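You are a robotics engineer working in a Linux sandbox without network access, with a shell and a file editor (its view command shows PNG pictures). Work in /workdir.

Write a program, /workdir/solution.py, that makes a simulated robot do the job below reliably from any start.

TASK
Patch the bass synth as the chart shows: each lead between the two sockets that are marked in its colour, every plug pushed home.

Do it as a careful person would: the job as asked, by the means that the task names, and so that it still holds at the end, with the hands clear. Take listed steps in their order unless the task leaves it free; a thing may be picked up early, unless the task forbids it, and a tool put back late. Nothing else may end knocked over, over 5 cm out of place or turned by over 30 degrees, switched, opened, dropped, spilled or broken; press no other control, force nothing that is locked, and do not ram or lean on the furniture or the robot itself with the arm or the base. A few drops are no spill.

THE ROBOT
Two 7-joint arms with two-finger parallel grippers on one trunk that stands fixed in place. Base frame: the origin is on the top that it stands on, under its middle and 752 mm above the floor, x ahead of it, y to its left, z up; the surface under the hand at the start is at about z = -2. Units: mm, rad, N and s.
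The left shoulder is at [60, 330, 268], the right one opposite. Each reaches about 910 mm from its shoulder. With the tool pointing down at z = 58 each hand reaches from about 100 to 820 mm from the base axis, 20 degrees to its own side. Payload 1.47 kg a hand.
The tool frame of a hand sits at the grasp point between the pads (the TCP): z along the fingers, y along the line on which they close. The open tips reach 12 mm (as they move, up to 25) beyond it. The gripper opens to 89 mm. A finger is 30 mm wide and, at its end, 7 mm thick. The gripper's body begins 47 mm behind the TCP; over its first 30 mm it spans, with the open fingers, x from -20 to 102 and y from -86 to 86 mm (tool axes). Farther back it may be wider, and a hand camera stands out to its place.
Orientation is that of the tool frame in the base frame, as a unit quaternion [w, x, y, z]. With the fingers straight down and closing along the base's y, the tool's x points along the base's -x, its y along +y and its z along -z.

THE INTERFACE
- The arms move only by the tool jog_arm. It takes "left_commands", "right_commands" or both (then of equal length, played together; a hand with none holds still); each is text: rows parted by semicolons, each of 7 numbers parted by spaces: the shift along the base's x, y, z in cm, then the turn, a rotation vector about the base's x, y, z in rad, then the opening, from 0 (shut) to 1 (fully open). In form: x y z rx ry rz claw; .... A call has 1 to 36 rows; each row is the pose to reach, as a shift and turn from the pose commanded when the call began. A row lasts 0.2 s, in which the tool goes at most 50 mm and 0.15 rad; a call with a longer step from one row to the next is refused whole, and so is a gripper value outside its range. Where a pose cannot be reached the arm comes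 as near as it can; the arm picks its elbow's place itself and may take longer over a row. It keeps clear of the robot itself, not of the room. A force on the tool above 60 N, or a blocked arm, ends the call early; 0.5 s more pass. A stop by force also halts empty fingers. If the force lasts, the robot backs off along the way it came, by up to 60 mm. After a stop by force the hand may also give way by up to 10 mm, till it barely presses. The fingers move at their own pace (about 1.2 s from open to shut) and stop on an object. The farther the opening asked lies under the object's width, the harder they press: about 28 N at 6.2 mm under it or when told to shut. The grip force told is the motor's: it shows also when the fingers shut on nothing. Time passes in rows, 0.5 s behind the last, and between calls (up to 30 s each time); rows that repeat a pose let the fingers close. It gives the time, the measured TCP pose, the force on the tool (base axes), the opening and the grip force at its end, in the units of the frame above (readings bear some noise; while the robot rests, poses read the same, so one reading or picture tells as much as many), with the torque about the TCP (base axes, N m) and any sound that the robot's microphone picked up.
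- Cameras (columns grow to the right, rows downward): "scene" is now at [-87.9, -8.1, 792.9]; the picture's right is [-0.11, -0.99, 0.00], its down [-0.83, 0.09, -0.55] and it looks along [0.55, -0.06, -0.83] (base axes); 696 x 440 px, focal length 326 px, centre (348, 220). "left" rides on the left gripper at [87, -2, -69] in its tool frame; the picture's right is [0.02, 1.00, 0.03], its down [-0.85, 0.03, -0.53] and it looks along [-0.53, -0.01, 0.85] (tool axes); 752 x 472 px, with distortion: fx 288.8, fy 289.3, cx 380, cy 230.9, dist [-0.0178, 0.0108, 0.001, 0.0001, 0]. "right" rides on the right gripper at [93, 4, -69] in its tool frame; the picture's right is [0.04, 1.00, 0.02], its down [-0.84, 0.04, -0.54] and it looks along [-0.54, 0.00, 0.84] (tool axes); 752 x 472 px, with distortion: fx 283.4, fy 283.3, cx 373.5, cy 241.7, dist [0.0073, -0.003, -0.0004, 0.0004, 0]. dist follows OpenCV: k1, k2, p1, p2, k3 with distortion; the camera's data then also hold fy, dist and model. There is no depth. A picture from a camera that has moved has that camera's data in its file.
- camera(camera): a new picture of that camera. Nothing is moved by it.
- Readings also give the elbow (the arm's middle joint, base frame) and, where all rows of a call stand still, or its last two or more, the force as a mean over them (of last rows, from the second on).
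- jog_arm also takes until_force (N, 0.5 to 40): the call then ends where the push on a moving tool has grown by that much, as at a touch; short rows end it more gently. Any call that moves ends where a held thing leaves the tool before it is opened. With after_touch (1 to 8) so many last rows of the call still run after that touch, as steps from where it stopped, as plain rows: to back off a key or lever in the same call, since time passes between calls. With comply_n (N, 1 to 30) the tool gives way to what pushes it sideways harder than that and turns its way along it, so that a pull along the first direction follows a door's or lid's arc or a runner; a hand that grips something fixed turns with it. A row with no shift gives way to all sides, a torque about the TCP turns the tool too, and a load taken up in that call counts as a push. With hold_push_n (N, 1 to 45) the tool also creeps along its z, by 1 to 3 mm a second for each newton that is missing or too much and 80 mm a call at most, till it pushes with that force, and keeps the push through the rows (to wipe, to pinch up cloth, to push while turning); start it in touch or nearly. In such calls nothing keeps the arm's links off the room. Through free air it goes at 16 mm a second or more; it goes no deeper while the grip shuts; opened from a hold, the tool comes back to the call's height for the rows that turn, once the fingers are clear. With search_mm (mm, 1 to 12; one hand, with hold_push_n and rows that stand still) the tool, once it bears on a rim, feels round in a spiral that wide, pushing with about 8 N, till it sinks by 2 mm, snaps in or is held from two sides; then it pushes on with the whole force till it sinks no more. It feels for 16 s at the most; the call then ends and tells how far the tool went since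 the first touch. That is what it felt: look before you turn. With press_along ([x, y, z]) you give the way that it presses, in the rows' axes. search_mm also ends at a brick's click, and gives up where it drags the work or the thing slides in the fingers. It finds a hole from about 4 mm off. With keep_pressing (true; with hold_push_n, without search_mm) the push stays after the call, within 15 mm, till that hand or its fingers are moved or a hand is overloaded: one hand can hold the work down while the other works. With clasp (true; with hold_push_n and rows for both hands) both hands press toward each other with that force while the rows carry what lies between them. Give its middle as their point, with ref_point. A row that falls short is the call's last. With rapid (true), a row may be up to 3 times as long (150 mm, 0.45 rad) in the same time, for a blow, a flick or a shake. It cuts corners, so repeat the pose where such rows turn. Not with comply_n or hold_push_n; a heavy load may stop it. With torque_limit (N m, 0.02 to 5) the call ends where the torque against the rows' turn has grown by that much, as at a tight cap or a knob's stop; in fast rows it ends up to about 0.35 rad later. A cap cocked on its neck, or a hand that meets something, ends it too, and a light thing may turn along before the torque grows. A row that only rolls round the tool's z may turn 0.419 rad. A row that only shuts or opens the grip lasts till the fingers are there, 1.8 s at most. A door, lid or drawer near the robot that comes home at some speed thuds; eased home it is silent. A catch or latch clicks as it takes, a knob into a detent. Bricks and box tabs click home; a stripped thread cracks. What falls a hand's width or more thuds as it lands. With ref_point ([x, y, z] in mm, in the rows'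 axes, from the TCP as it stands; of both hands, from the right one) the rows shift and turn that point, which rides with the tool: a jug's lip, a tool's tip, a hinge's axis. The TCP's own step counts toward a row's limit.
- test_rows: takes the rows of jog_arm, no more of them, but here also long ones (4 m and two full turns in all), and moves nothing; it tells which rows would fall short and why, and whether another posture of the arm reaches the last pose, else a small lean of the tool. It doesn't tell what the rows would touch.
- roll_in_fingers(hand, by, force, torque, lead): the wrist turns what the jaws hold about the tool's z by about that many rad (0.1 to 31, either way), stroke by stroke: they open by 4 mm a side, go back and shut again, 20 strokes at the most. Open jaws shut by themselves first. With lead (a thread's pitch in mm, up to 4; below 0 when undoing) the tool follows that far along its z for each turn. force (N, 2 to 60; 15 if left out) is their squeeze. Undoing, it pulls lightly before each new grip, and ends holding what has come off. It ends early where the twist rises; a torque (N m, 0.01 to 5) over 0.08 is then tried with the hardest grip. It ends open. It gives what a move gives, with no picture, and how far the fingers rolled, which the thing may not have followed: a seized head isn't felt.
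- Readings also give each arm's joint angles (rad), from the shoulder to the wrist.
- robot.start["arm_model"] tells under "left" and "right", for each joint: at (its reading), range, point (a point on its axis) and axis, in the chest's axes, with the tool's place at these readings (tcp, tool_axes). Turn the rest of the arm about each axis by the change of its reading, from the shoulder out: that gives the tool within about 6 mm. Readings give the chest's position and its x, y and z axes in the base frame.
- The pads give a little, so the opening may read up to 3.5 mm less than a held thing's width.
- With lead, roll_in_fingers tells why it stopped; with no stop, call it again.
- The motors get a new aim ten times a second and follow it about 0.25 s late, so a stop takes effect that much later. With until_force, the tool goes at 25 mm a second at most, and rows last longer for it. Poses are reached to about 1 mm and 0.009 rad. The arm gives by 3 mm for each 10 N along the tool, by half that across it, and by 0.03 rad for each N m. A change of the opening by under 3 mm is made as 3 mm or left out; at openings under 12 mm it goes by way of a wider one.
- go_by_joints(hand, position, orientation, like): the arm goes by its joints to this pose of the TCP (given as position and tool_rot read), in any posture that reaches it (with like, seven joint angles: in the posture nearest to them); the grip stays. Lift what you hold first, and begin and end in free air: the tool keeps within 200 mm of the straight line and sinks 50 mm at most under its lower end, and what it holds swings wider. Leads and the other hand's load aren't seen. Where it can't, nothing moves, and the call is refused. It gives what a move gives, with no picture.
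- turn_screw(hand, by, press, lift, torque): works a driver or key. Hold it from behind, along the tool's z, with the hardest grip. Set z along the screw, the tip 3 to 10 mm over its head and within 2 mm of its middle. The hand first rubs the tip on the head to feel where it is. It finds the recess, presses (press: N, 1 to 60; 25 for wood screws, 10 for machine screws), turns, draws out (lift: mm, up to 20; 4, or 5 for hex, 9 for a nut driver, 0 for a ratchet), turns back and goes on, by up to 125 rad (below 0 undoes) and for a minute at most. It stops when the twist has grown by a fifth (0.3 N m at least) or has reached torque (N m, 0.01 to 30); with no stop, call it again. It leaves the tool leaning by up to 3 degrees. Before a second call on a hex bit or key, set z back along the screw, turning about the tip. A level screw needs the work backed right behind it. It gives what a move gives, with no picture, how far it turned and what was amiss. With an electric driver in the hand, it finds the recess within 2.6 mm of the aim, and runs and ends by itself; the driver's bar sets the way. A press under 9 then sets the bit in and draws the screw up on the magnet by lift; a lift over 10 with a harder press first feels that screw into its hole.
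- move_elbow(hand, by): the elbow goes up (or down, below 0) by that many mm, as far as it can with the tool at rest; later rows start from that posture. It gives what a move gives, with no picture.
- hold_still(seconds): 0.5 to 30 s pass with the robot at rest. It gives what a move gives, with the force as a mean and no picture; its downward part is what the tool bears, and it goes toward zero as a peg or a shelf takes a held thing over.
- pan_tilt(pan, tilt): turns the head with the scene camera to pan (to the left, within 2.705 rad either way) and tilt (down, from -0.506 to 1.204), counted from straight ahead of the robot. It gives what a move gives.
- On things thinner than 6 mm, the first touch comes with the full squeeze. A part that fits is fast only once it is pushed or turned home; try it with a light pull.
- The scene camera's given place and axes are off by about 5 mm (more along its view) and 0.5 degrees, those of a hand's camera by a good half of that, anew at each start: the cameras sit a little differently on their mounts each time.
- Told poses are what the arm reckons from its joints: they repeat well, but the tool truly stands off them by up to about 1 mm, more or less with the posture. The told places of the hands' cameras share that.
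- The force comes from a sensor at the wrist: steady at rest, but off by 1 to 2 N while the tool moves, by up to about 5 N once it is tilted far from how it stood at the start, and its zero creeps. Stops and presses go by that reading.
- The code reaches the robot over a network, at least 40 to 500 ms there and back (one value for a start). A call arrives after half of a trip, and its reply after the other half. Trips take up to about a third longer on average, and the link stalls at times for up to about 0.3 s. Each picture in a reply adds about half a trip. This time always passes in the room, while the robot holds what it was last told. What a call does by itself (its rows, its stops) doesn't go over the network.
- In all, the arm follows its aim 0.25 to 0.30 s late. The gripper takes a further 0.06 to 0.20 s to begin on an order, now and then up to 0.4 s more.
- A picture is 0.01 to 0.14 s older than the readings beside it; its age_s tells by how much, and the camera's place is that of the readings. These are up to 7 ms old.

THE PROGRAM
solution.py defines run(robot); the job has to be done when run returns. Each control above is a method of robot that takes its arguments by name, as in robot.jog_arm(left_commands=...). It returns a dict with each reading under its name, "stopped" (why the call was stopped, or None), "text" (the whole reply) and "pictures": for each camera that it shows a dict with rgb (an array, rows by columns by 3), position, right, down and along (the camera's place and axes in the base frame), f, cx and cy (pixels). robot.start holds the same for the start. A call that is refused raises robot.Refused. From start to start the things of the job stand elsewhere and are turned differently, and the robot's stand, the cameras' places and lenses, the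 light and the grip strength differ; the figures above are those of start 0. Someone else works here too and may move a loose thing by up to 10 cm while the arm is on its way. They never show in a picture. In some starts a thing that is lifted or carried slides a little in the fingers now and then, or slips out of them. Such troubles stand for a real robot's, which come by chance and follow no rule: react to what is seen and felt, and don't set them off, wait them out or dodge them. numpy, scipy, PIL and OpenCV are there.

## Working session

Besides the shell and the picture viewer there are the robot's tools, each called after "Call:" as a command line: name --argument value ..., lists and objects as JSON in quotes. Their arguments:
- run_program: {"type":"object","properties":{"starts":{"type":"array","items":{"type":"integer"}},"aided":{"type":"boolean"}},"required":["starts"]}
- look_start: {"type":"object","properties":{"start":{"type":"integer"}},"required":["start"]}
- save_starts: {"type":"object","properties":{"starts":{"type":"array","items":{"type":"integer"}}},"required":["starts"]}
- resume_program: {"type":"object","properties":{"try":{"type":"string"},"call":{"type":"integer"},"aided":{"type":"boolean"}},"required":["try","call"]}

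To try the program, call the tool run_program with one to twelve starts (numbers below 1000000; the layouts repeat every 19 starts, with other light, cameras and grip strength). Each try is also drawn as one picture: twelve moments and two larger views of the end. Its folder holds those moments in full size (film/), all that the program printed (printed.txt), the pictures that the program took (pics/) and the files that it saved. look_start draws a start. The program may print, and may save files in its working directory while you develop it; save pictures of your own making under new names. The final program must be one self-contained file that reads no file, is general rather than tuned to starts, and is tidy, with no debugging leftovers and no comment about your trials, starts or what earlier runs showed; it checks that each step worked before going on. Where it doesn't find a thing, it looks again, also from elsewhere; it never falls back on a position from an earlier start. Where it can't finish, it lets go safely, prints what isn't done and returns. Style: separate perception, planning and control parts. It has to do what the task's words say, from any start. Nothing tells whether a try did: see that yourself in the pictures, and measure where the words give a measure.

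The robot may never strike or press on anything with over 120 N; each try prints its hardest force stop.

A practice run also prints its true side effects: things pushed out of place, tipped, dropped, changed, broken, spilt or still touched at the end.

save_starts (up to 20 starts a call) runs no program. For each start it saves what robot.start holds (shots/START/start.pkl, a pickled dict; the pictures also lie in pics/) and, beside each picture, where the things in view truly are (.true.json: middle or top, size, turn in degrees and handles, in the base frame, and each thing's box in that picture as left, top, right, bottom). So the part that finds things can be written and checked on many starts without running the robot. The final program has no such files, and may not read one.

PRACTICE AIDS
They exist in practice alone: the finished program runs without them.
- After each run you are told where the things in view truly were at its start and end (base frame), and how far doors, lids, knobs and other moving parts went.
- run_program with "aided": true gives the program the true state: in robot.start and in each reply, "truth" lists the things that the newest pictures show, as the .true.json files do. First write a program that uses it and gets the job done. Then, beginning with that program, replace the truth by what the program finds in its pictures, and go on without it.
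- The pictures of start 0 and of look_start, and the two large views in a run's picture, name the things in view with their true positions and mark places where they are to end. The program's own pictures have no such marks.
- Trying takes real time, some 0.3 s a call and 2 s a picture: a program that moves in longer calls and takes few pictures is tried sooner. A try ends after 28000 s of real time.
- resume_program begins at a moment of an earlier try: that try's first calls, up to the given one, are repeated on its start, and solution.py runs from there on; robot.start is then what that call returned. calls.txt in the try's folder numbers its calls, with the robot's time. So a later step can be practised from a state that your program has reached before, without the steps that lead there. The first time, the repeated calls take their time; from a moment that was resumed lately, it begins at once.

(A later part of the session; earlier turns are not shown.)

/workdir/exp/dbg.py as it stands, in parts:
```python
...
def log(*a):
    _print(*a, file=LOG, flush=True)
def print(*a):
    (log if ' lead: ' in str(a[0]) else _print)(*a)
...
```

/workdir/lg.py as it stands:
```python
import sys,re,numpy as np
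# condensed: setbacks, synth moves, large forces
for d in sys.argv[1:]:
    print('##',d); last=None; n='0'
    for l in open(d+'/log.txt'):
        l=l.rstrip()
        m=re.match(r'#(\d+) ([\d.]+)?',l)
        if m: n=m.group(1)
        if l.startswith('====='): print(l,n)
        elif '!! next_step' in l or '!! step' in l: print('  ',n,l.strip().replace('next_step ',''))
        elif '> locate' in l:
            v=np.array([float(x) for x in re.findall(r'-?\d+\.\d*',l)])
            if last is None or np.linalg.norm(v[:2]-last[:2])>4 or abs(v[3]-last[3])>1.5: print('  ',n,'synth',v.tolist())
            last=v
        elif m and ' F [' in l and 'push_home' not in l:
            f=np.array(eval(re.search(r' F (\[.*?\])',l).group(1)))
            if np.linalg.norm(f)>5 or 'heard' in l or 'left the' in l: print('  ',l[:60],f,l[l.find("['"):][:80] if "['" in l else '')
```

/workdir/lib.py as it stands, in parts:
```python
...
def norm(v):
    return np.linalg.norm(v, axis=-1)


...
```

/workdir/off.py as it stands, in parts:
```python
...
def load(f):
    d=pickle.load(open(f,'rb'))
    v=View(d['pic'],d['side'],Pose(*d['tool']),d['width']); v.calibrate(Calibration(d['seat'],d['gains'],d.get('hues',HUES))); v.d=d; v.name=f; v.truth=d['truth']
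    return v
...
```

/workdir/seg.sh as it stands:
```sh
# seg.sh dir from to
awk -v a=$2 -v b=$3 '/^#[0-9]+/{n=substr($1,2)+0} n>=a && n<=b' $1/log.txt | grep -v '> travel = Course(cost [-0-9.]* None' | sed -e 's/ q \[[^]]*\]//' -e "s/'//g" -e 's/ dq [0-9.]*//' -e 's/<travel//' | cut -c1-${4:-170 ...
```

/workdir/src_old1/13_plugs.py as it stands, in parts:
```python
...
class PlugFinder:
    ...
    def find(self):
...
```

```bash
cd /workdir && sh seg.sh runs/017_start202 113 133 200; echo; grep -n "stopped.*force\|above 60\|blocked" runs/017_start*/log.txt | grep -v FORCE | cut -c1-260
```

```text
#113 263.1 r press<sink<insert [560.8, -124.4, 105.8] F [-1.7, -0.9, 4.2] w 14.8 M [-0.1, -0.02, -0.04]   
#114 264.3 r press<sink<insert [560.7, -124.8, 102.3] F [-0.4, -0.8, 4.7] w 14.8 M [-0.03, -0.09, 0.0]   
#115 265.5 r press<sink<insert [560.6, -124.5, 100.6] F [-3.2, -1.5, 10.4] w 14.8 M [-0.1, -0.03, -0.03]   
#116 266.5 r insert [560.6, -124.4, 100.6] F [-0.5, -1.7, 1.3] w 14.8   
#117 268.3 r grip<let_go<insert [560.5, -124.0, 100.5] F [-0.3, -0.6, 0.4] w 22.8   
#118 269.7 r take_hold<push_home [569.1, -125.5, 104.2] F [-0.3, -0.2, -0.4] w 22.8   
   pic v0119_take_hold 269.7
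   > shifted [-1.5 -0.4] q0.83
   > gap_under  [1 0] = 7.49
#120 271.3 r take_hold<push_home [569.8, -125.6, 100.3] F [-0.5, -0.2, 0.0] w 22.8   
#121 272.9 r grip<take_hold<push_home [569.6, -125.6, 100.1] F [-0.4, -0.2, 0.1] w 14.8   
#122 274.1 r press<push_home [569.7, -125.6, 100.1] F [-3.2, -1.2, 6.1] w 14.8   
#123 275.3 r press<push_home [569.5, -125.5, 99.0] F [-5.0, -2.2, 11.6] w 14.8   
#124 276.5 r press<push_home [569.3, -125.6, 95.9] F [-2.5, -0.5, 11.0] w 14.8   
#125 277.7 r press<push_home [569.0, -125.8, 92.5] F [-2.5, -0.6, 11.4] w 14.8   
#126 278.9 r press<push_home [568.9, -125.8, 92.0] F [-3.6, -1.4, 16.4] w 14.8   
#127 280.1 r press<push_home [569.0, -125.8, 91.8] F [-4.3, -1.6, 21.3] w 14.8   
#128 281.3 r press<push_home [568.9, -125.8, 91.7] F [-5.2, -2.2, 26.6] w 14.8   
#129 282.9 r push_home [568.9, -125.8, 91.8] F [0.1, -0.3, 0.3] w 14.8   
#130 284.3 r grip<let_go<push_home [568.9, -126.1, 91.8] F [-0.2, -1.5, 0.1] w 22.4   
   pic v0131_push_home 284.3
   > shifted [-7.9 -0.4] q0.89
   > gap_under  [1 0] = 1.09
#132 286.4 r back_out [549.1, -123.4, 99.4] F [-0.3, -0.1, -0.1] w 22.8  {until_force: 4.0} 
#133 295.2 r rise [478.7, -117.4, 286.8] F [-0.2, -0.4, -0.5] w 22.8 M [0.06, -0.07, 0.01]  {until_force: 4.0} 
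===== purple

runs/017_start198/log.txt:1309:#973 2456.4 r press<push_home [525.0, 258.3, 90.1] F [-0.1, -0.5, 0.1] w 13.2 M [-0.19, 0.0, -0.09]   ['hardest press of base, trunk or arm so far: 34 N', 'stopped in row 2 (right hand): the arm was blocked; the commanded pose is
runs/017_start198/log.txt:1392:#1052 2584.9 l press<push_home [465.6, 226.3, 87.7] F [-3.8, 1.9, 5.4] w 13.2 M [0.01, 0.02, 0.0]   ['hardest press of base, trunk or arm so far: 34 N', 'stopped in row 2 (left hand): the force on the tool passed its limit at 69 
runs/017_start198/log.txt:1588:#1208 2927.2 r press<push_home [436.6, 39.7, 88.1] F [-0.5, 1.4, -1.7] w 13.2 M [-0.15, -0.2, -0.04]   ['hardest press of base, trunk or arm so far: 34 N', 'stopped in row 2 (right hand): the force on the tool passed its limit at
runs/017_start207/log.txt:831:#645 1498.7 l press<push_home [515.7, 90.6, 91.4] F [0.1, 0.0, 0.8] w 14.4 M [0.0, 0.1, 0.0]   ['stopped in row 2 (left hand): the force on the tool passed its limit at 85 N (the readings are from after the stop); the commanded po
```

```bash
cd /workdir && cat > tz.py <<'E'
import pickle,glob,sys,numpy as np
# truth of plugs of a colour through a run
d,c=sys.argv[1:3]; a,b=(int(x) for x in sys.argv[3:5]) if len(sys.argv)>3 else (0,9999)
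last=None
for f in sorted(glob.glob(d+'/v*.pkl')):
    n=int(f.split('/v')[-1][:4])
    if not a<=n<=b: continue
    t=pickle.load(open(f,'rb'))['truth'] or []
    s=' | '.join('%s t%.0f y%.0f'%(np.round(x['centre']).astype(int).tolist(),x.get('tilt',0),x.get('yaw',0)) for x in t if c in x['name'] and 'plug' in x['name'])
    if s!=last and s: print(f.split('/')[-1][:-4],s)
    last=s or last
E
python3 tz.py runs/017_start202 yellow 100 900
```

```text
v0102_insert [520, -120, 235] t1 y-51 | [589, -42, 63] t0 y33
v0119_take_hold [580, -127, 75] t1 y-52 | [589, -42, 63] t0 y33
v0131_push_home [580, -127, 67] t1 y-52 | [589, -42, 63] t0 y33
v0184_take_hold [579, -127, 67] t1 y-52 | [589, -42, 63] t0 y34
v0197_push_home [580, -127, 67] t1 y-52 | [589, -42, 63] t0 y34
v0214_push_home [580, -127, 68] t1 y-52 | [589, -41, 63] t0 y34
v0219_insert [580, -127, 68] t1 y-51 | [589, -41, 63] t0 y34
v0235_take_hold [580, -127, 68] t1 y-51 | [589, -41, 63] t0 y33
v0271_push_home [580, -127, 68] t0 y-51 | [589, -42, 63] t0 y34
v0278_find_loose_plug [579, -127, 68] t0 y-51 | [589, -42, 63] t0 y34
v0330_take_hold [579, -127, 68] t0 y-51 | [589, -42, 63] t0 y33
v0388_take_hold [579, -127, 68] t0 y-50 | [589, -42, 63] t0 y33
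v0470_take_hold [579, -127, 68] t0 y-51 | [589, -42, 63] t0 y33
v0491_insert [579, -127, 68] t0 y-50 | [589, -42, 63] t0 y33
v0593_insert [579, -127, 68] t0 y-51 | [589, -42, 63] t0 y33
v0714_take_hold [579, -127, 68] t0 y-50 | [589, -42, 63] t0 y33
v0735_insert [579, -127, 68] t0 y-51 | [589, -42, 63] t0 y33
```

```bash
cd /workdir && sh seg.sh runs/017_start207 630 650 330; python3 tz.py runs/017_start207 blue 600 660
```

```text
#630 1479.9 l press<sink<insert [506.9, 88.9, 103.1] F [-1.3, 0.8, 4.6] w 14.4 M [-0.01, 0.05, -0.01]   
#631 1480.9 l insert [506.9, 88.5, 103.0] F [0.3, -0.6, 0.6] w 14.4   
#632 1482.4 l grip<let_go<insert [506.8, 88.5, 102.9] F [0.2, 0.2, 0.4] w 22.4   
#633 1483.9 l take_hold<push_home [516.7, 90.7, 108.8] F [0.0, 0.3, 0.3] w 22.4   
   pic v0634_take_hold 1483.9
   > shifted [ 2.5 -0.3] q0.99
   > gap_under  [0 5] = 11.46
#635 1486.0 l grip<take_hold<push_home [516.8, 90.9, 108.8] F [0.1, 0.3, 0.2] w 14.4   
#636 1487.3 l press<push_home [517.0, 90.5, 107.0] F [-1.4, 1.3, 4.8] w 14.4   
#637 1488.5 l press<push_home [516.8, 90.6, 104.0] F [-1.6, 1.4, 5.1] w 14.4   
#638 1489.8 l press<push_home [516.9, 90.9, 100.8] F [0.5, -0.3, 4.1] w 14.4   
#639 1491.1 l press<push_home [516.9, 90.7, 97.6] F [-0.2, 1.6, 6.1] w 14.4   [heard: snap]
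#640 1492.4 l press<push_home [516.9, 90.6, 97.5] F [-3.8, 3.2, 14.2] w 14.4   
#641 1493.6 l press<push_home [516.8, 90.6, 97.4] F [-4.2, 3.6, 19.2] w 14.4   
#642 1494.9 l press<push_home [516.7, 90.6, 97.3] F [-4.5, 3.3, 24.2] w 14.4   
#643 1496.2 l press<push_home [516.6, 90.5, 95.7] F [-3.6, 2.3, 27.9] w 14.4   
#644 1497.5 l press<push_home [516.6, 90.8, 95.0] F [-0.2, 0.4, 28.1] w 14.4   
#645 1498.7 l press<push_home [515.7, 90.6, 91.4] F [0.1, 0.0, 0.8] w 14.4 M [0.0, 0.1, 0.0]   [stopped in row 2 (left hand): the force on the tool passed its limit at 85 N (the readings are from after the stop); the commanded pose is now the measured one]
#646 1500.0 l push_home [515.8, 90.5, 91.4] F [0.4, 0.1, 0.5] w 14.4   
#647 1501.3 l grip<let_go<push_home [515.8, 90.6, 91.4] F [0.3, 0.3, 0.4] w 22.4   
   pic v0648_push_home 1501.3
   > shifted [-8.6  1.2] q1.00
   > gap_under  [0 5] = 0.37
#649 1503.6 l back_out [496.1, 87.4, 99.0] F [0.3, 0.3, 0.1] w 22.4  {until_force: 4.0} 
#650 1512.4 l rise [424.2, 78.5, 285.6] F [0.3, 0.5, 0.3] w 22.4 M [-0.05, 0.07, -0.02]  {until_force: 4.0} 
===== red
v0611_push_home [736, 262, 398] t105 y15 | [580, 142, 68] t0 y-87
v0618_insert [465, 82, 240] t1 y-37 | [580, 142, 68] t0 y-87
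v0634_take_hold [526, 92, 79] t0 y-36 | [580, 142, 68] t0 y-87
v0648_push_home [526, 92, 68] t0 y-37 | [580, 142, 68] t0 y-87
```

```bash
cd /workdir && cat > t16.py <<'E'
# every push: measured gap vs truth, snap heard, peak force
import pickle,glob,sys,re,numpy as np
for d in sys.argv[1:]:
    L=open(d+'/log.txt').read().split('\n'); print('##',d)
    snap='';pk=0;out=[];zs=[]
    for i,l in enumerate(L):
        if 'take_hold' in l and l.startswith('#') and 'grip' in l: snap='';pk=0;zs=[]
        if l.startswith('#') and 'press<push_home' in l:
            f=eval(re.search(r' F (\[.*?\])',l).group(1)); pk=max(pk,f[2])
            if 'snap' in l: snap+='S'
            if 'stopped' in l: snap+='X'
        elif l.startswith('#') and 'heard' in l: out.append(l[:50]+l[l.find('heard'):][:40])
        m=re.match(r'   pic (v\d+_(push_home|take_hold))',l)
        if m:
            x=pickle.load(open(f'{d}/{m.group(1)}.pkl','rb'))
            g=next((k for k in L[i+1:i+4] if 'gap_under' in k),None)
            if not g: continue
            q=next(k for k in L[i+1:i+4] if 'shifted' in k).split()[-1]
            r,c=map(int,re.search(r'\[(\d) (\d)\]',g).groups()); o,yaw,s=x['synth']
            a=np.radians(yaw); v,u=58*(r-.5)*s,40*(c-3)*s; p=o[:2]+[v*np.cos(a)-u*np.sin(a),v*np.sin(a)+u*np.cos(a)]
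            t=[t for t in x['truth'] or [] if 'plug' in t['name'] and np.linalg.norm(np.array(t['centre'][:2])-p)<8]
            tg='%.1f'%(t[0]['centre'][2]-o[2]-5*s) if t else '?'
            if 'take' in m.group(1): pre=f"{g.split()[-1]}/{tg}"
            else: out.append(f"{m.group(1)[1:5]} ({r},{c}) {pre} -> {g.split()[-1]}/{tg} {q} F{pk:.0f} {snap}")
    for k in range(0,len(out),3): print('  '+' || '.join(o.ljust(52) for o in out[k:k+3]))
E
python3 t16.py runs/017_start{191,196,198,199,202,203,205,206,207,208}
```

```text
## runs/017_start191
  0113 (1,2) 13.04/12.5 -> 0.50/-0.5 q0.99 F30 S       || 0146 (1,0) 13.49/12.5 -> 0.43/-0.5 q0.93 F29 S       || 0213 (1,1) 12.57/? -> 0.59/? q0.98 F25 S            
  0281 (0,1) 12.93/12.5 -> 0.53/-0.5 q0.99 F27 S       || 0360 (1,4) 12.35/11.5 -> 0.57/-0.5 q0.96 F28 S       || 0406 (0,2) 13.62/12.5 -> 0.35/-0.5 q0.94 F33 S      
  0486 (1,5) 13.55/12.5 -> 0.35/-0.5 q0.97 F27 S       || 0525 (0,4) 13.09/12.5 -> 0.35/-0.5 q1.00 F29 S       || 0596 (1,6) 14.44/13.5 -> 0.74/-0.5 q0.73 F26 S      
  0636 (0,5) 11.66/10.5 -> 0.16/-0.5 q0.99 F25 S       || 0715 (0,3) 12.45/11.5 -> 0.89/-0.5 q0.99 F31 S       || 0747 (0,0) 12.85/11.5 -> 1.10/-0.5 q0.99 F29 S      
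## runs/017_start196
  0088 (1,2) 13.63/13.0 -> 0.34/0.0 q0.99 F28 S        || 0123 (1,0) 13.63/13.0 -> 0.60/0.0 q0.89 F28 S        || 0208 (1,1) 14.19/? -> 0.71/? q0.99 F27 S            
  0256 (0,1) 13.65/? -> 0.79/? q0.81 F31 S             || 0354 (1,4) 13.97/13.0 -> 0.70/0.0 q0.98 F27 S        || 0389 (0,2) 14.06/13.0 -> 0.63/0.0 q0.99 F28 S       
  0539 (0,3) 14.16/14.0 -> 0.60/0.0 q1.00 F26 S        || 0642 (0,0) 11.69/11.0 -> 0.77/0.0 q0.71 F26 S        || #646 1397.8 r swing<travel<park [320.8, -479.9, 33heard: thud']
## runs/017_start198
  0496 (1,1) 11.51/? -> 0.09/? q0.99 F21 S             || 0534 (0,1) None/? -> None/? q0.47 F8                 || 0641 (1,4) 11.20/11.8 -> -0.19/0.8 q0.99 F25 S      
  0684 (0,2) 20.17/20.8 -> 0.65/0.8 q0.99 F25 S        || 0791 (1,5) 13.31/13.8 -> -0.13/0.8 q0.99 F22 S       || 0848 (0,4) 11.29/11.8 -> -0.31/0.8 q1.00 F21 S      
  0956 (1,6) 15.86/13.8 -> 4.26/0.8 q0.58 F29 S        || 0976 (1,6) None/0.8 -> 4.44/0.8 q0.67 F32 X          || 1055 (0,5) 9.48/10.8 -> 0.00/0.8 q0.99 F24 SX       
  1079 (1,6) 12.39/0.8 -> 8.83/1.8 q0.56 F33           || 1097 (1,6) 5.08/1.8 -> None/1.8 q0.53 F52            || 1178 (0,3) 13.81/14.8 -> -0.30/0.8 q1.00 F32 S      
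  1211 (0,0) 12.66/12.8 -> 0.99/0.8 q0.98 F23 SX      
## runs/017_start199
  0538 (1,1) 14.12/? -> 0.45/? q1.00 F26 S             || 0594 (0,1) 16.25/? -> 0.58/? q1.00 F26 S             || 0663 (1,4) 12.50/12.2 -> 0.39/0.2 q1.00 F24 S       
  0698 (0,2) 13.18/12.2 -> 0.41/0.2 q1.00 F28 S        || 0766 (1,5) 13.60/13.2 -> 0.46/0.2 q0.99 F26 S        || 0821 (0,4) 16.25/16.2 -> 0.73/0.2 q1.00 F24 S       
  0889 (1,6) 14.21/13.2 -> 0.31/0.2 q0.98 F25 S        || 0923 (0,5) 13.21/12.2 -> 0.11/0.2 q0.99 F27 S        || 0992 (0,3) 13.00/12.2 -> 0.65/0.2 q1.00 F26 S       
  1047 (0,0) 17.08/16.2 -> 0.75/0.2 q0.81 F30 S       
## runs/017_start202
  0093 (1,2) 12.31/11.6 -> 0.70/-0.4 q1.00 F26 S       || 0131 (1,0) 7.49/11.6 -> 1.09/3.6 q0.89 F27           || 0197 (1,1) 14.39/? -> 4.63/? q0.84 F27 S            
  0214 (1,1) 8.45/? -> 7.65/? q0.72 F44                || 0248 (0,1) 12.85/? -> 0.30/? q0.99 F26 S             || 0271 (1,1) 0.24/? -> None/? q0.49 F35               
  0344 (1,4) 12.26/12.6 -> 0.15/-0.4 q0.74 F27 S       || 0403 (0,2) 15.20/13.6 -> 0.74/-0.4 q0.99 F31 S       || 0484 (1,5) 13.01/12.6 -> 0.70/-0.4 q1.00 F25 S      
  0519 (0,4) 10.80/10.6 -> 0.10/-0.4 q1.00 F24 S       || 0587 (1,6) 13.81/12.6 -> 0.68/-0.4 q0.96 F25 S       || 0621 (0,5) 12.66/11.6 -> 0.56/-0.4 q0.99 F29 S      
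  0727 (0,3) 11.95/11.6 -> 0.26/-0.4 q1.00 F28 S       || 0763 (0,0) 13.68/12.6 -> 0.49/-0.4 q0.99 F29 S      
## runs/017_start203
  0087 (1,2) 11.75/11.5 -> 0.73/1.5 q0.93 F20 S        || 0123 (1,0) 12.60/12.5 -> 0.51/0.5 q1.00 F29 S        || 0189 (1,1) 13.49/? -> 0.61/? q0.99 F25 S            
  0235 (0,1) 11.53/? -> 0.90/? q0.98 F20 S             || 0318 (1,4) 12.45/12.5 -> 0.77/0.5 q0.97 F29 S        || 0359 (0,2) 12.89/13.5 -> 0.25/0.5 q0.95 F29 S       
  0432 (1,5) 11.49/11.5 -> 0.55/0.5 q1.00 F19 S        || 0467 (0,4) 12.52/12.5 -> 0.73/0.5 q1.00 F28 S        || 0551 (1,6) 14.35/14.5 -> 0.41/0.5 q1.00 F28 S       
  0585 (0,5) 12.44/12.5 -> 0.15/0.5 q0.99 F25 S        || 0826 (0,3) 13.50/13.5 -> 0.52/0.5 q0.99 F29 S        || 0863 (0,0) 11.58/11.5 -> 0.49/0.5 q0.80 F30 S       
## runs/017_start205
  0284 (1,2) 14.21/13.8 -> 0.24/0.8 q1.00 F32 S        || 0319 (1,0) 10.51/10.8 -> 0.49/0.8 q0.94 F26 S        || 0389 (1,1) 10.90/? -> 0.45/? q1.00 F26 S            
  0423 (0,1) 12.56/? -> 0.28/? q0.99 F26 S             || 0513 (1,4) 11.84/11.8 -> 0.59/0.8 q0.99 F25 S        || 0546 (0,2) 10.94/11.8 -> -1.92/0.8 q0.95 F26 S      
  0624 (1,5) 11.70/11.8 -> 0.29/0.8 q1.00 F24 S        || 0664 (0,4) 11.40/10.8 -> 0.29/0.8 q0.98 F28 S        || 0733 (1,6) 11.38/11.8 -> 0.50/0.8 q0.99 F29 S       
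  0765 (0,5) 10.89/10.8 -> 0.35/0.8 q0.99 F27 S        || 0916 (0,3) 11.08/11.8 -> 0.58/0.8 q1.00 F26 S        || 0951 (0,0) 11.46/11.8 -> 0.29/0.8 q0.79 F28 S       
## runs/017_start206
  0103 (1,2) 12.40/11.4 -> 0.11/-0.6 q1.00 F25 S       || 0141 (1,0) 12.26/11.4 -> 0.21/-0.6 q0.81 F26 S       || 0208 (1,1) 10.75/? -> -0.06/? q0.63 F26 S           
  0256 (0,1) 12.48/? -> 0.78/? q0.88 F24 S             || 0338 (1,4) 12.12/11.4 -> 0.55/-0.6 q0.99 F28 S       || 0381 (0,2) 11.91/11.4 -> 0.26/-0.6 q0.96 F25 S      
  0445 (1,5) 11.63/10.4 -> 0.49/-0.6 q0.99 F24 S       || 0482 (0,4) 12.40/11.4 -> 0.14/-0.6 q1.00 F24 S       || 0548 (1,6) 12.11/10.4 -> 0.25/-0.6 q0.99 F27 S      
  0599 (0,5) 11.20/10.4 -> 0.05/-0.6 q0.99 F28 S       || 0679 (0,3) 12.37/11.4 -> 0.31/-0.6 q0.99 F27 S       || 0720 (0,0) 13.86/13.4 -> 0.45/-0.6 q0.99 F30 S      
## runs/017_start207
  0108 (1,2) 12.86/11.5 -> 0.50/0.5 q0.99 F23 S        || 0148 (1,0) 11.65/11.5 -> 0.71/0.5 q0.99 F28 S        || 0228 (1,1) 13.03/? -> 0.34/? q0.98 F24 S            
  0263 (0,1) 11.90/? -> 0.32/? q0.91 F26 S             || 0331 (1,4) 11.64/11.5 -> 0.54/0.5 q1.00 F21 S        || 0387 (0,2) 11.24/11.5 -> 0.80/0.5 q0.97 F26 S       
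  0491 (1,5) 13.00/12.5 -> 0.48/0.5 q1.00 F28 S        || 0527 (0,4) 12.49/11.5 -> 0.34/0.5 q1.00 F22 S        || 0611 (1,6) 12.16/11.5 -> 0.53/0.5 q1.00 F28 S       
  0648 (0,5) 11.46/11.5 -> 0.37/0.5 q1.00 F28 SX       || 0718 (0,3) 12.43/11.5 -> 0.97/0.5 q1.00 F30 S        || 0755 (0,0) 10.89/10.5 -> 0.62/0.5 q0.88 F31 S       
## runs/017_start208
  0090 (1,2) 12.98/11.9 -> 0.56/-0.1 q1.00 F25 S       || 0127 (1,0) 14.00/12.9 -> 0.57/-0.1 q0.94 F29 S       || 0196 (1,1) 14.20/? -> 0.72/? q1.00 F27 S            
  0231 (0,1) 13.88/? -> 0.95/? q0.93 F25 S             || 0299 (1,4) 13.19/12.9 -> 0.23/-0.1 q1.00 F26 S       || 0336 (0,2) 13.20/12.9 -> 0.25/-0.1 q1.00 F28 S      
  0411 (1,5) 12.66/11.9 -> 0.43/-0.1 q1.00 F26 S       || 0447 (0,4) 13.41/12.9 -> 0.45/-0.1 q1.00 F32 S       || 0519 (1,6) 13.23/12.9 -> 0.62/-0.1 q1.00 F27 S      
  0553 (0,5) 13.38/12.9 -> 0.31/-0.1 q1.00 F32 S       || 0620 (0,3) 13.62/12.9 -> 0.40/-0.1 q1.00 F29 S       || #862 1818.4 l press<pull_out [483.2, 80.9, 122.5] heard: pop']
```

```bash
cd /workdir && sed -i "s/elif m and ' F \[' in l and 'push_home' not in l:/elif m and ' F [' in l and 'push_home' not in l and 'sink' not in l and 'feel_for' not in l:/; s/norm(f)>5 /norm(f)>6.5 /" lg.py && python3 lg.py runs/017_start{196,198,199,208} | cut -c1-170
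```

```text
## runs/017_start196
===== yellow 25
   29 synth [474.6, 122.7, 57.8, 20.5, 0.96]
===== purple 125
===== green 258
===== orange 391
   435 !! the lead has caught on something
   442 !! the lead has caught on something
   450 !! the right arm found no way
   450 !! the right arm found no way
   450 !! the right arm found no way
   450 !! the right arm found no way
===== blue 462
   462 !! the right arm found no way
   462 !! the right arm found no way
   462 !! the right arm found no way
   462 !! the right arm found no way
   462 !! the right arm found no way
   462 !! the right arm found no way
===== red 462
   #646 1397.8 r swing<travel<park [320.8, -479.9, 339.9] F [0. [ 0.3  0.5 -0.1] ['heard: thud']
===== yellow 663
===== purple 663
===== green 663
===== orange 663
===== blue 663
===== red 663
===== yellow 680
===== purple 680
===== green 680
===== orange 680
===== blue 680
===== red 680
## runs/017_start198
===== yellow 25
   29 synth [489.8, 147.5, 58.4, -8.1, 0.93]
   98 !! the hanging plug could not be caught
   167 !! the hanging plug could not be caught
   226 !! the hanging plug could not be caught
   302 !! the hanging plug could not be caught
   365 !! the hanging plug could not be caught
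   426 !! the hanging plug could not be caught
===== purple 431
   504 !! the lead has caught on something
===== green 536
===== orange 686
   708 !! the right arm found no way
   712 !! the right arm found no way
   716 !! the right arm found no way
   739 !! the right arm found no way
===== blue 850
   855 synth [491.4, 151.5, 58.4, -7.9, 0.95]
   870 !! the right arm found no way
   874 !! the right arm found no way
   878 !! the right arm found no way
   975 !! the plug is not home yet
===== red 1099
===== yellow 1232
===== purple 1232
===== green 1232
===== orange 1232
===== blue 1232
===== red 1232
===== yellow 1247
===== purple 1247
===== green 1247
===== orange 1247
===== blue 1247
===== red 1247
## runs/017_start199
===== yellow 26
   31 synth [549.8, -17.0, 57.9, -9.0, 0.97]
   110 !! the hanging plug could not be caught
   183 !! the hanging plug could not be caught
   250 !! the hanging plug could not be caught
   336 !! the hanging plug could not be caught
   405 !! the hanging plug could not be caught
   470 !! the hanging plug could not be caught
===== purple 475
===== green 596
===== orange 700
===== blue 823
===== red 925
===== yellow 1068
===== purple 1068
===== green 1068
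===== orange 1068
===== blue 1068
===== red 1068
===== yellow 1084
===== purple 1084
===== green 1084
===== orange 1084
===== blue 1084
===== red 1084
## runs/017_start208
===== yellow 26
   30 synth [518.2, 88.0, 58.9, 7.6, 0.93]
===== purple 129
===== green 233
===== orange 338
===== blue 449
===== red 555
   692 !! the plug did not find its hole
   761 !! the plug did not find its hole
   827 !! the plug did not find its hole
   #852 1806.7 r press<pull_out [476.0, -59.2, 87.9] F [-2.8, - [-2.8 -2.1  9.9] 
   #853 1807.8 r press<pull_out [476.0, -59.2, 87.9] F [-3.1, - [-3.1 -1.1 14.9] 
   #854 1809.0 r press<pull_out [476.0, -59.3, 87.9] F [-3.8, - [-3.8 -1.6 20.4] 
   #855 1810.2 r press<pull_out [475.8, -59.3, 87.9] F [-2.8, - [-2.8 -1.4 25. ] 
   #856 1811.4 l press<pull_out [479.5, 82.8, 93.8] F [3.6, -3. [ 3.6 -3.6 -5.6] 
   #857 1812.6 l press<pull_out [479.7, 82.8, 93.8] F [4.6, -4. [  4.6  -4.2 -11.8] 
   #858 1813.8 l press<pull_out [479.7, 82.9, 94.0] F [3.7, -3. [  3.7  -3.8 -15.5] 
   #859 1814.9 l press<pull_out [479.4, 83.0, 95.7] F [-0.1, -0 [ -0.1  -0.8 -18.8] 
   #860 1816.1 l press<pull_out [479.6, 82.5, 100.8] F [-1.9, 1 [ -1.9   1.6 -19.6] 
   #861 1817.3 l press<pull_out [480.6, 82.1, 112.1] F [-4.5, 3 [-4.5  3.5 -8.5] 
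   #862 1818.4 l press<pull_out [483.2, 80.9, 122.5] F [-1.5, 2 [-1.5  2.4  0.8] ['heard: pop']
   899 !! no plug hangs under the hand
   932 !! no plug hangs under the hand
   965 !! no plug hangs under the hand
===== yellow 990
===== purple 990
===== green 990
===== orange 990
===== blue 990
===== red 990
===== yellow 1007
===== purple 1007
===== green 1007
===== orange 1007
===== blue 1007
===== red 1007
```

```bash
cd /workdir && sh seg.sh runs/017_start196 410 463 190; ls runs/017_start196/v04[3-6]*
```

```text
#410 893.5 l pick_up [370.5, 386.3, 144.6] F [-0.3, 0.7, -0.8] w 14.4  {until_force: 4.0} 
#411 920.7 l glide [370.3, 386.2, 725.2] F [-0.5, 0.5, -0.1] w 14.4  {until_force: 4.0} 
#412 939.3 l dangle [510.5, -33.2, 725.5] F [-0.8, 1.0, -0.1] w 14.4  {until_force: 4.0} 
#413 942.1 r grip<hand_over [319.3, -480.4, 339.6] F [0.3, 0.1, -0.1] w 88.8   
#414 945.8 r swing<hand_over [419.4, -308.2, 176.4] F [0.5, 0.1, 0.0] w 88.8  
#415 949.3 r swing<hand_over [451.1, -106.7, 386.5] F [0.4, 0.0, -0.5] w 88.8  
   > travel = Course(cost 4.3 224.54 z [ 0.3  0.5 -0.8])
   pic v0416_watch 949.3
#417 951.5 r watch<hand_over [370.9, -46.2, 385.4] F [0.5, 0.1, -0.3] w 88.8   
   pic v0418_watch 951.5
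   > hanging [480.   20.  302.8] = Plug([478.9  17.  319.8] [0.03, -0.03, -1.0] q0.75)
#419 953.9 r watch<hand_over [451.6, -107.8, 386.2] F [0.4, 0.3, -0.2] w 88.8   
   pic v0420_watch 953.9
   > hanging [480.   20.  302.8] = Plug([478.6  16.9 319.9] [0.03, -0.03, -1.0] q0.77)
#421 956.2 r catch<hand_over [435.9, -23.6, 333.7] F [0.3, -0.2, -0.1] w 49.6   
#422 958.8 r catch<hand_over [468.5, 7.4, 333.3] F [0.0, -0.1, -0.3] w 49.6   
   pic v0423_catch 958.8
   > shifted [ 0.  -0.1] q1.00
#424 961.2 r grip<pinch<close_on [468.5, 7.5, 333.2] F [0.2, 0.0, -0.3] w 14.4   
   pic v0425_catch 961.2
   > shifted [ 0.  -0.1] q0.95
   pic v0426_hand_over 961.2
   > shifted [-0.1 -0. ] q0.93
#427 966.2 l glide [522.7, 27.3, 698.3] F [-0.6, 0.5, -0.1] w 14.4  {until_force: 4.0} 
#428 972.6 l glide [545.3, 147.8, 641.9] F [-1.5, 1.0, 0.1] w 14.4  {until_force: 4.0} 
#429 976.4 l glide [557.4, 207.2, 615.0] F [-0.6, 0.6, 0.1] w 14.4  {until_force: 4.0} 
#430 982.3 r glide [454.8, 47.8, 405.5] F [0.2, 0.1, -0.3] w 14.4 other [542.3, 248.7, 687.0] [-0.8, 0.7, -0.2]  {until_force: 4.0} 
#431 987.1 r glide [455.2, 77.4, 342.5] F [1.7, 2.0, 1.6] w 14.4 M [-0.11, 0.27, -0.19] other [544.8, 275.5, 621.1] [-2.4, -1.1, -1.5]  {until_force: 4.0} [stopped in row 19 (left hand): FOR
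   pic v0432_ease 987.1
   pic v0433_ease 987.1
#435 990.4 r glide [455.4, 64.1, 370.2] F [1.4, 1.7, 1.0] w 14.4 other [544.6, 262.9, 649.2] [-1.7, -0.7, -2.2]  {until_force: 4.0} 
   !! travel the lead has caught on something
   !! next_step the lead has caught on something
orange lead: the lead has caught on something
#437 993.6 l glide [562.9, 252.1, 651.4] F [-3.7, -2.4, -3.5] w 14.4 other [455.2, 64.2, 370.5] [3.0, 3.2, 3.2]  {until_force: 4.0} 
#438 995.3 r glide [456.9, 67.8, 358.9] F [1.1, 0.9, 0.3] w 14.4 M [-0.09, 0.16, -0.12] other [564.3, 253.3, 637.4] [-1.4, 0.2, -1.1]  {until_force: 4.0} [stopped in row 3 (right hand): FORC
   pic v0439_ease 995.3
   pic v0440_ease 995.3
#442 998.7 r glide [452.8, 59.1, 388.2] F [0.6, 0.7, 0.3] w 14.4 other [559.5, 244.0, 665.6] [-1.4, 0.3, -0.4]  {until_force: 4.0} 
   !! travel the lead has caught on something
   !! next_step the lead has caught on something
orange lead: the lead has caught on something
#444 1000.2 r hand_back [452.9, 59.2, 387.9] F [0.5, 0.6, 0.1] w 14.4 other [559.5, 244.2, 665.4] [-1.5, 0.2, -0.3]  {until_force: 4.0} 
#445 1011.4 l hand_back [425.5, 46.0, 733.6] F [0.3, 1.4, -0.7] w 14.4 M [0.13, -0.09, 0.04]  {until_force: 4.0} [the right wrist leant on something, up to 5 N, stopped in row 9 (left hand):
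   pic v0446_ease 1011.4
   pic v0447_ease 1011.4
#449 1014.2 r grip<let_go<hand_back [452.9, 59.2, 389.4] F [0.3, 0.2, -0.1] w 22.4   
#450 1017.3 r hand_back [491.6, 95.3, 411.5] F [0.2, 0.0, -0.3] w 88.8 other [425.0, 45.9, 734.5] [0.5, 0.7, 3.0]  {until_force: 4.0} [right hand out of reach, approached as far as the arm c
   pic v0451_ease 1017.3
   pic v0452_ease 1017.3
   !! travel the right arm found no way
   !! next_step the right arm found no way
orange lead: the right arm found no way
   !! travel the right arm found no way
   !! next_step the right arm found no way
orange lead: the right arm found no way
   !! travel the right arm found no way
   !! next_step the right arm found no way
orange lead: the right arm found no way
   !! travel the right arm found no way
   !! next_step the right arm found no way
orange lead: the right arm found no way
   !! travel the right arm found no way
#458 1034.7 l empty_hands [424.6, 45.2, 727.6] F [-0.4, -0.2, 4.8] w 14.4  {until_force: 4.0} [left hand out of reach, approached as far as the arm can: row 1 (row 1: the arm would meet the 
   pic v0459_ease 1034.7
   pic v0460_ease 1034.7
#462 1037.9 l grip<let_go<empty_hands [424.6, 45.2, 727.4] F [-0.5, 0.6, 0.4] w 22.4   [the right forearm leant on something, up to 5 N]
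===== blue
   !! travel the right arm found no way
   !! next_step the right arm found no way
blue lead: the right arm found no way
   !! travel the right arm found no way
   !! next_step the right arm found no way
blue lead: the right arm found no way
   !! travel the right arm found no way
   !! next_step the right arm found no way
blue lead: the right arm found no way
   !! travel the right arm found no way
   !! next_step the right arm found no way
blue lead: the right arm found no way
   !! travel the right arm found no way
   !! next_step the right arm found no way
blue lead: the right arm found no way
   !! travel the right arm found no way
   !! next_step the right arm found no way
blue lead: the right arm found no way
===== red
runs/017_start196/v0432_ease.pkl
runs/017_start196/v0433_ease.pkl
runs/017_start196/v0434_ease_scene.png
runs/017_start196/v0436_setback_scene.png
runs/017_start196/v0439_ease.pkl
runs/017_start196/v0440_ease.pkl
runs/017_start196/v0441_ease_scene.png
runs/017_start196/v0443_setback_scene.png
runs/017_start196/v0446_ease.pkl
runs/017_start196/v0447_ease.pkl
runs/017_start196/v0448_ease_scene.png
runs/017_start196/v0451_ease.pkl
runs/017_start196/v0452_ease.pkl
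runs/017_start196/v0453_ease_scene.png
runs/017_start196/v0454_setback_scene.png
runs/017_start196/v0455_setback_scene.png
runs/017_start196/v0456_setback_scene.png
runs/017_start196/v0457_setback_scene.png
runs/017_start196/v0459_ease.pkl
runs/017_start196/v0460_ease.pkl
runs/017_start196/v0461_ease_scene.png
runs/017_start196/v0463_after_scene.png
runs/017_start196/v0464_setback_scene.png
runs/017_start196/v0465_setback_scene.png
runs/017_start196/v0466_setback_scene.png
runs/017_start196/v0467_setback_scene.png
runs/017_start196/v0468_setback_scene.png
runs/017_start196/v0469_setback_scene.png
```

```bash
cd /workdir && cat tl.py; cd runs/017_start196 && python3 ../../tl.py 3 0.9 v0426_hand_over.pkl v0432_ease.pkl v0433_ease.pkl v0434_ease_scene.png v0448_ease_scene.png v0453_ease_scene.png 2>&1 | tail -2
```

```text
import pickle,cv2,numpy as np,sys
def tile(ims,cols,out,scale=1):
    h=max(i.shape[0] for i in ims); w=max(i.shape[1] for i in ims)
    ims=[np.pad(i,((0,h-i.shape[0]),(0,w-i.shape[1]),(0,0))) for i in ims]
    while len(ims)%cols: ims.append(np.zeros_like(ims[0]))
    im=np.vstack([np.hstack(ims[i:i+cols]) for i in range(0,len(ims),cols)])
    if scale!=1: im=cv2.resize(im,None,fx=scale,fy=scale,interpolation=cv2.INTER_CUBIC if scale>1 else cv2.INTER_AREA)
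    cv2.imwrite(out,im[...,::-1])
def ld(f):
    if f.endswith('pkl'):
        d=pickle.load(open(f,'rb')); return np.array(d['pic']['rgb'] if 'pic' in d else d['rgb'],np.uint8)
    return cv2.imread(f)[...,::-1]
if __name__=='__main__':
    ims=[]
    for f in sys.argv[3:]:
        i=ld(f).copy(); cv2.putText(i,'/'.join(f.split('/')[-2:]),(5,18),0,0.6,(255,0,255),2); ims.append(i)
    tile(ims,int(sys.argv[1]),'v/t.jpg',float(sys.argv[2]))
```

```bash
cd /workdir && python3 tl.py 3 0.85 runs/017_start196/{v0426_hand_over.pkl,v0432_ease.pkl,v0433_ease.pkl,v0434_ease_scene.png,v0448_ease_scene.png,v0453_ease_scene.png} && echo ok
```

```text
ok
```

View /workdir/v/t.jpg

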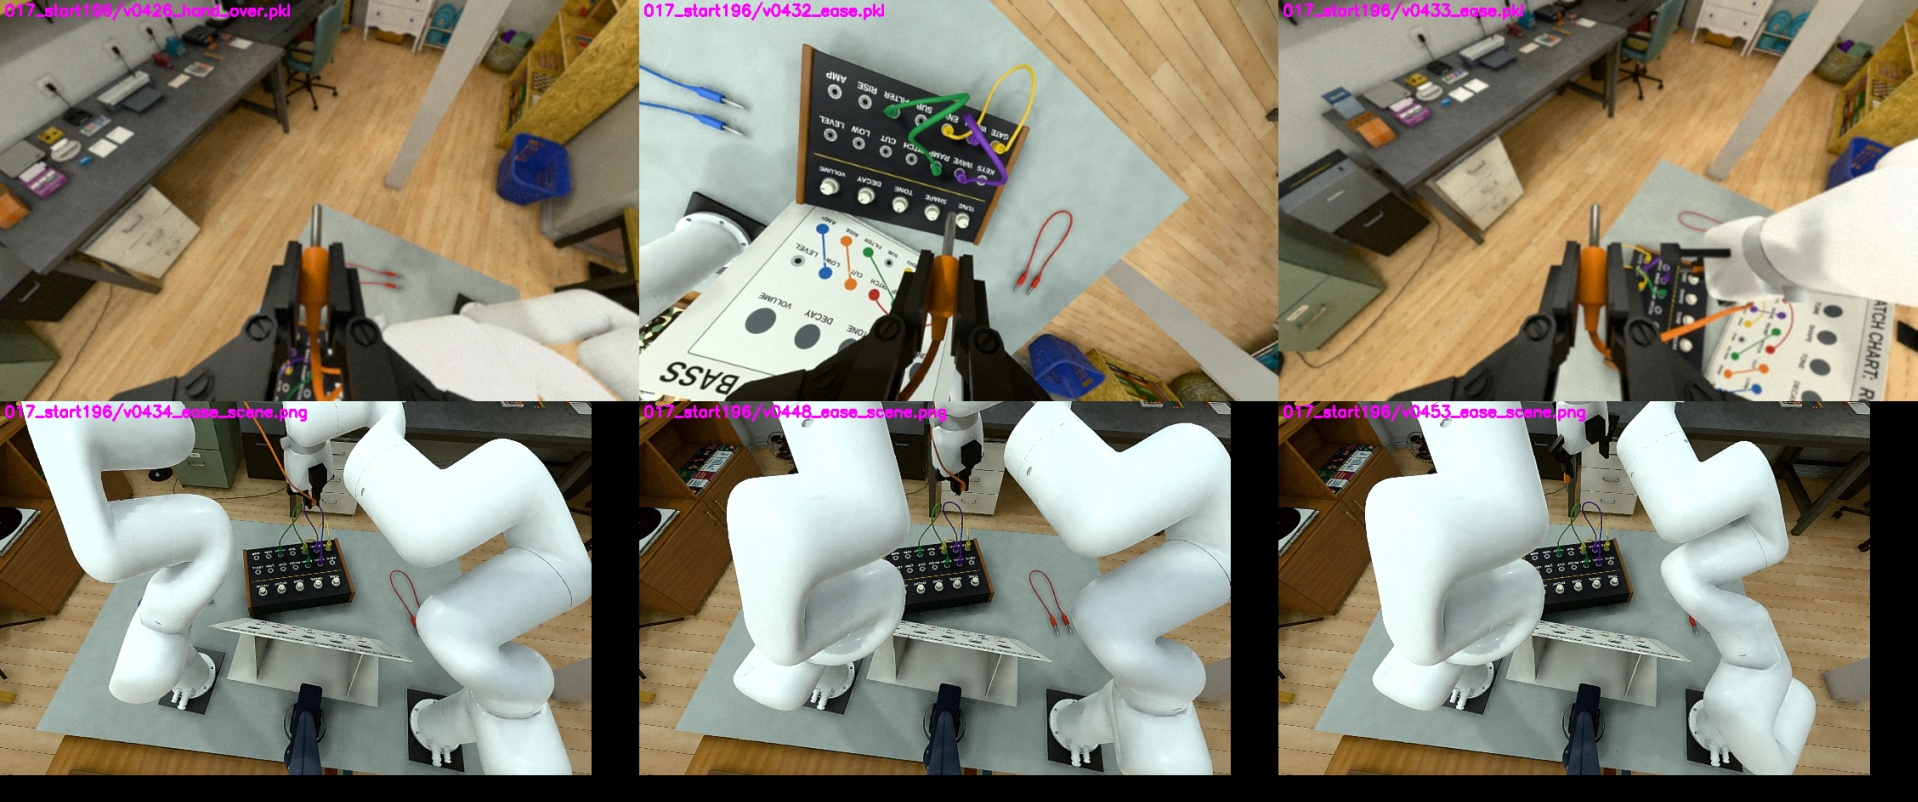

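```bash
cd /workdir && sh seg.sh runs/017_start198 42 75 150 | grep -v "pic v"; echo; sh seg.sh runs/017_start199 46 75 150 | grep -v "pic v"; python3 tz.py runs/017_start198 yellow 42 75;  python3 tz.py runs/017_start199 yellow 42 75
```

```text
#42 112.9 r dangle [499.7, 124.9, 704.5] F [0.0, -0.6, -1.0] w 13.2  {until_force: 4.0} 
#43 117.8 l swing<hand_over [372.7, 164.4, 387.6] F [-0.2, -0.2, -0.2] w 88.8  
   > travel = Course(cost 0.5 177.94 z [ 0.5 -0.2 -0.8])
#45 120.2 l watch<hand_over [355.7, 64.5, 386.2] F [0.0, 0.1, 0.3] w 88.8   
   > hanging [480.   90.  303.4] = Plug([489.7  83.5 295. ] [-0.1, -0.01, -1.0] q0.90)
#47 122.7 l watch<hand_over [372.4, 165.1, 386.3] F [-0.3, -0.7, -0.3] w 88.8   
   > hanging [480.   90.  303.4] = Plug([489.9  83.5 294.9] [-0.11, -0.01, -0.99] q0.90)
#49 125.1 l catch<hand_over [432.5, 85.5, 309.4] F [-0.2, -0.5, -0.4] w 50.0   
#50 127.8 l catch<hand_over [477.7, 84.7, 310.5] F [-0.2, -0.6, -0.2] w 50.0   
   > shifted [-4.6  0.7] q0.84
#52 130.4 l catch<hand_over [489.8, 82.5, 309.7] F [-0.3, -0.6, -0.4] w 50.0   
   > shifted [-4.   1.9] q0.88
#54 132.9 l catch<hand_over [502.1, 81.2, 310.4] F [-0.2, -0.3, -0.3] w 50.0   
   > shifted [-5.6  0.3] q0.84
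#56 135.6 l grip<pinch<close_on [502.1, 81.2, 310.5] F [-0.2, -0.5, -0.4] w 12.0   
   > shifted [ 0.2 -0.1] q0.95
#58 137.6 l grip<let_go<catch [502.1, 81.2, 310.4] F [-0.4, -0.4, -0.4] w 22.0   
#59 139.9 l hand_over [372.6, 165.2, 386.2] F [-0.4, -0.4, -0.6] w 88.8   
#61 142.1 l watch<hand_over [355.4, 64.0, 388.1] F [-0.4, -0.4, -0.4] w 88.8   
   > hanging [480.   90.  303.4] = Plug([462.8  87.6 294.6] [-0.19, 0.0, -0.98] q0.86)
#63 144.6 l watch<hand_over [373.6, 165.6, 386.5] F [-0.1, -0.2, -0.3] w 88.8   
   > hanging [480.   90.  303.4] = Plug([463.9  87.8 294.7] [-0.15, 0.0, -0.99] q0.82)
#65 147.1 l catch<hand_over [407.2, 89.0, 309.7] F [-0.3, -0.4, -0.2] w 50.0   
#66 149.8 l catch<hand_over [451.7, 88.3, 310.3] F [-0.1, -0.2, -0.4] w 50.0   
   > shifted [-13.5   0.8] q0.53
#68 152.7 l catch<hand_over [476.0, 83.0, 316.7] F [-0.4, -0.4, -0.4] w 50.0   
   > shifted [2.5 0.5] q0.94
#70 155.2 l catch<hand_over [484.2, 83.0, 310.3] F [-0.5, -0.2, -0.3] w 50.0   
   > shifted [-7.2 -0.4] q0.81
#72 157.7 l grip<pinch<close_on [484.2, 83.0, 310.2] F [-0.7, -0.1, -0.4] w 0.0   
#73 159.2 l grip<let_go<pinch [484.2, 83.0, 310.2] F [-0.5, -0.2, -0.2] w 20.8   
#74 160.7 l grip<let_go<catch [484.2, 83.0, 310.2] F [-0.6, -0.2, -0.3] w 28.8   
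#75 162.9 l hand_over [372.7, 164.4, 386.9] F [-0.4, -0.2, -0.2] w 88.8   

#47 133.2 l watch<hand_over [386.1, -43.2, 386.6] F [-0.3, -1.2, 0.0] w 88.8   
   > hanging [512.  -20.  302.9] = Plug([527.8 -20.2 306.8] [-0.11, 0.0, -0.99] q0.93)
#49 136.0 l watch<hand_over [406.2, 56.3, 385.7] F [-0.1, -0.7, -0.1] w 88.8   
   > hanging [512.  -20.  302.9] = Plug([530.1 -20.  305.8] [-0.11, 0.0, -0.99] q0.93)
#51 138.5 l watch<hand_over [386.8, -43.7, 386.2] F [-0.9, -1.0, -0.4] w 88.8   
   > hanging [512.  -20.  302.9] = Plug([530.  -20.  305.8] [-0.11, 0.0, -0.99] q0.93)
#53 141.8 l catch<hand_over [472.5, -16.9, 321.0] F [-0.4, -0.2, 0.2] w 50.0   
#54 144.7 l catch<hand_over [516.8, -19.7, 321.2] F [-0.1, -0.2, -0.1] w 50.0   
   > shifted [-4.1 -0.5] q0.94
#56 147.4 l catch<hand_over [526.9, -19.4, 321.2] F [-0.2, -0.3, 0.0] w 50.0   
   > shifted [-4.3 -0.6] q0.86
#58 150.2 l catch<hand_over [539.2, -19.0, 321.7] F [0.2, -0.2, -0.2] w 50.0   
   > shifted [-6.1 -0.7] q0.83
#60 152.9 l grip<pinch<close_on [539.2, -19.1, 321.6] F [0.1, 0.0, 0.0] w 13.2   
   > shifted [ 0.7 -0.5] q0.98
#62 155.2 l grip<let_go<catch [539.2, -19.0, 321.6] F [-0.1, -0.2, -0.1] w 22.4   
#63 158.4 l hand_over [406.9, 56.5, 386.5] F [-0.1, -0.6, -0.6] w 88.8   
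#65 160.9 l watch<hand_over [386.3, -42.8, 387.0] F [-0.4, -0.7, -0.3] w 88.8   
   > hanging [512.  -20.  302.9] = Plug([504.8 -20.6 305.8] [-0.2, 0.01, -0.98] q0.93)
#67 163.5 l watch<hand_over [406.6, 56.3, 385.0] F [-0.1, -0.1, -0.6] w 88.8   
   > hanging [512.  -20.  302.9] = Plug([536.5 -18.6 307. ] [-0.05, -0.03, -1.0] q0.69)
#69 166.4 l watch<hand_over [386.1, -44.0, 387.1] F [-0.2, -0.7, -0.1] w 88.8   
   > hanging [512.  -20.  302.9] = Plug([539.1 -19.7 307.8] [-0.11, 0.0, -0.99] q0.85)
#71 169.1 l watch<hand_over [405.6, 56.6, 385.8] F [-0.2, -0.8, -0.1] w 88.8   
   > hanging [512.  -20.  302.9] = Plug([531.5 -20.2 311. ] [-0.22, 0.0, -0.97] q0.70)
#73 171.7 l watch<hand_over [387.5, -44.0, 386.3] F [-0.2, -0.6, -0.3] w 88.8   
   > hanging [512.  -20.  302.9] = Plug([529.7 -20.  306.1] [-0.12, 0.0, -0.99] q0.92)
#75 174.3 l watch<hand_over [406.0, 56.3, 386.2] F [-0.1, -0.6, -0.3] w 88.8   
   > hanging [512.  -20.  302.9] = Plug([530.1 -20.  305.9] [-0.12, 0.0, -0.99] q0.92)
v0044_watch [514, 148, 692] t106 y134 | [487, 84, 286] t5 y39
v0046_watch [514, 149, 692] t106 y134 | [487, 84, 286] t5 y39
v0048_watch [514, 149, 692] t106 y134 | [487, 85, 286] t5 y39
v0051_catch [514, 149, 692] t106 y134 | [503, 84, 287] t3 y39
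v0053_catch [514, 149, 692] t106 y134 | [515, 81, 287] t3 y39
v0055_catch [514, 149, 692] t106 y134 | [527, 81, 288] t4 y39
v0057_catch [514, 149, 692] t106 y134 | [528, 81, 288] t4 y42
v0060_watch [514, 149, 692] t106 y133 | [465, 88, 286] t9 y37
v0062_watch [514, 149, 692] t106 y133 | [456, 89, 287] t11 y37
v0064_watch [514, 149, 692] t106 y133 | [467, 87, 286] t9 y38
v0067_catch [514, 149, 692] t106 y133 | [506, 83, 287] t3 y40
v0069_catch [514, 149, 692] t106 y133 | [496, 83, 286] t10 y39
v0071_catch [514, 149, 692] t106 y133 | [513, 83, 288] t5 y39
v0046_watch [554, 52, 688] t90 y150 | [529, -21, 297] t7 y51
v0048_watch [554, 52, 688] t90 y150 | [529, -20, 297] t7 y52
v0050_watch [554, 52, 688] t90 y150 | [529, -20, 297] t7 y51
v0055_catch [554, 52, 688] t90 y150 | [540, -20, 297] t6 y53
v0057_catch [554, 52, 688] t90 y150 | [550, -20, 298] t6 y54
v0059_catch [554, 52, 688] t90 y150 | [565, -20, 298] t5 y55
v0061_catch [554, 52, 688] t90 y150 | [563, -20, 298] t6 y55
v0064_watch [554, 52, 688] t90 y150 | [500, -19, 297] t12 y50
v0066_watch [554, 52, 688] t90 y149 | [504, -21, 297] t12 y50
v0068_watch [554, 52, 688] t90 y149 | [541, -19, 297] t5 y52
v0070_watch [554, 52, 688] t90 y149 | [543, -19, 297] t5 y52
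v0072_watch [554, 52, 688] t90 y149 | [528, -19, 297] t8 y51
v0074_watch [554, 52, 688] t90 y149 | [529, -20, 297] t7 y51
```

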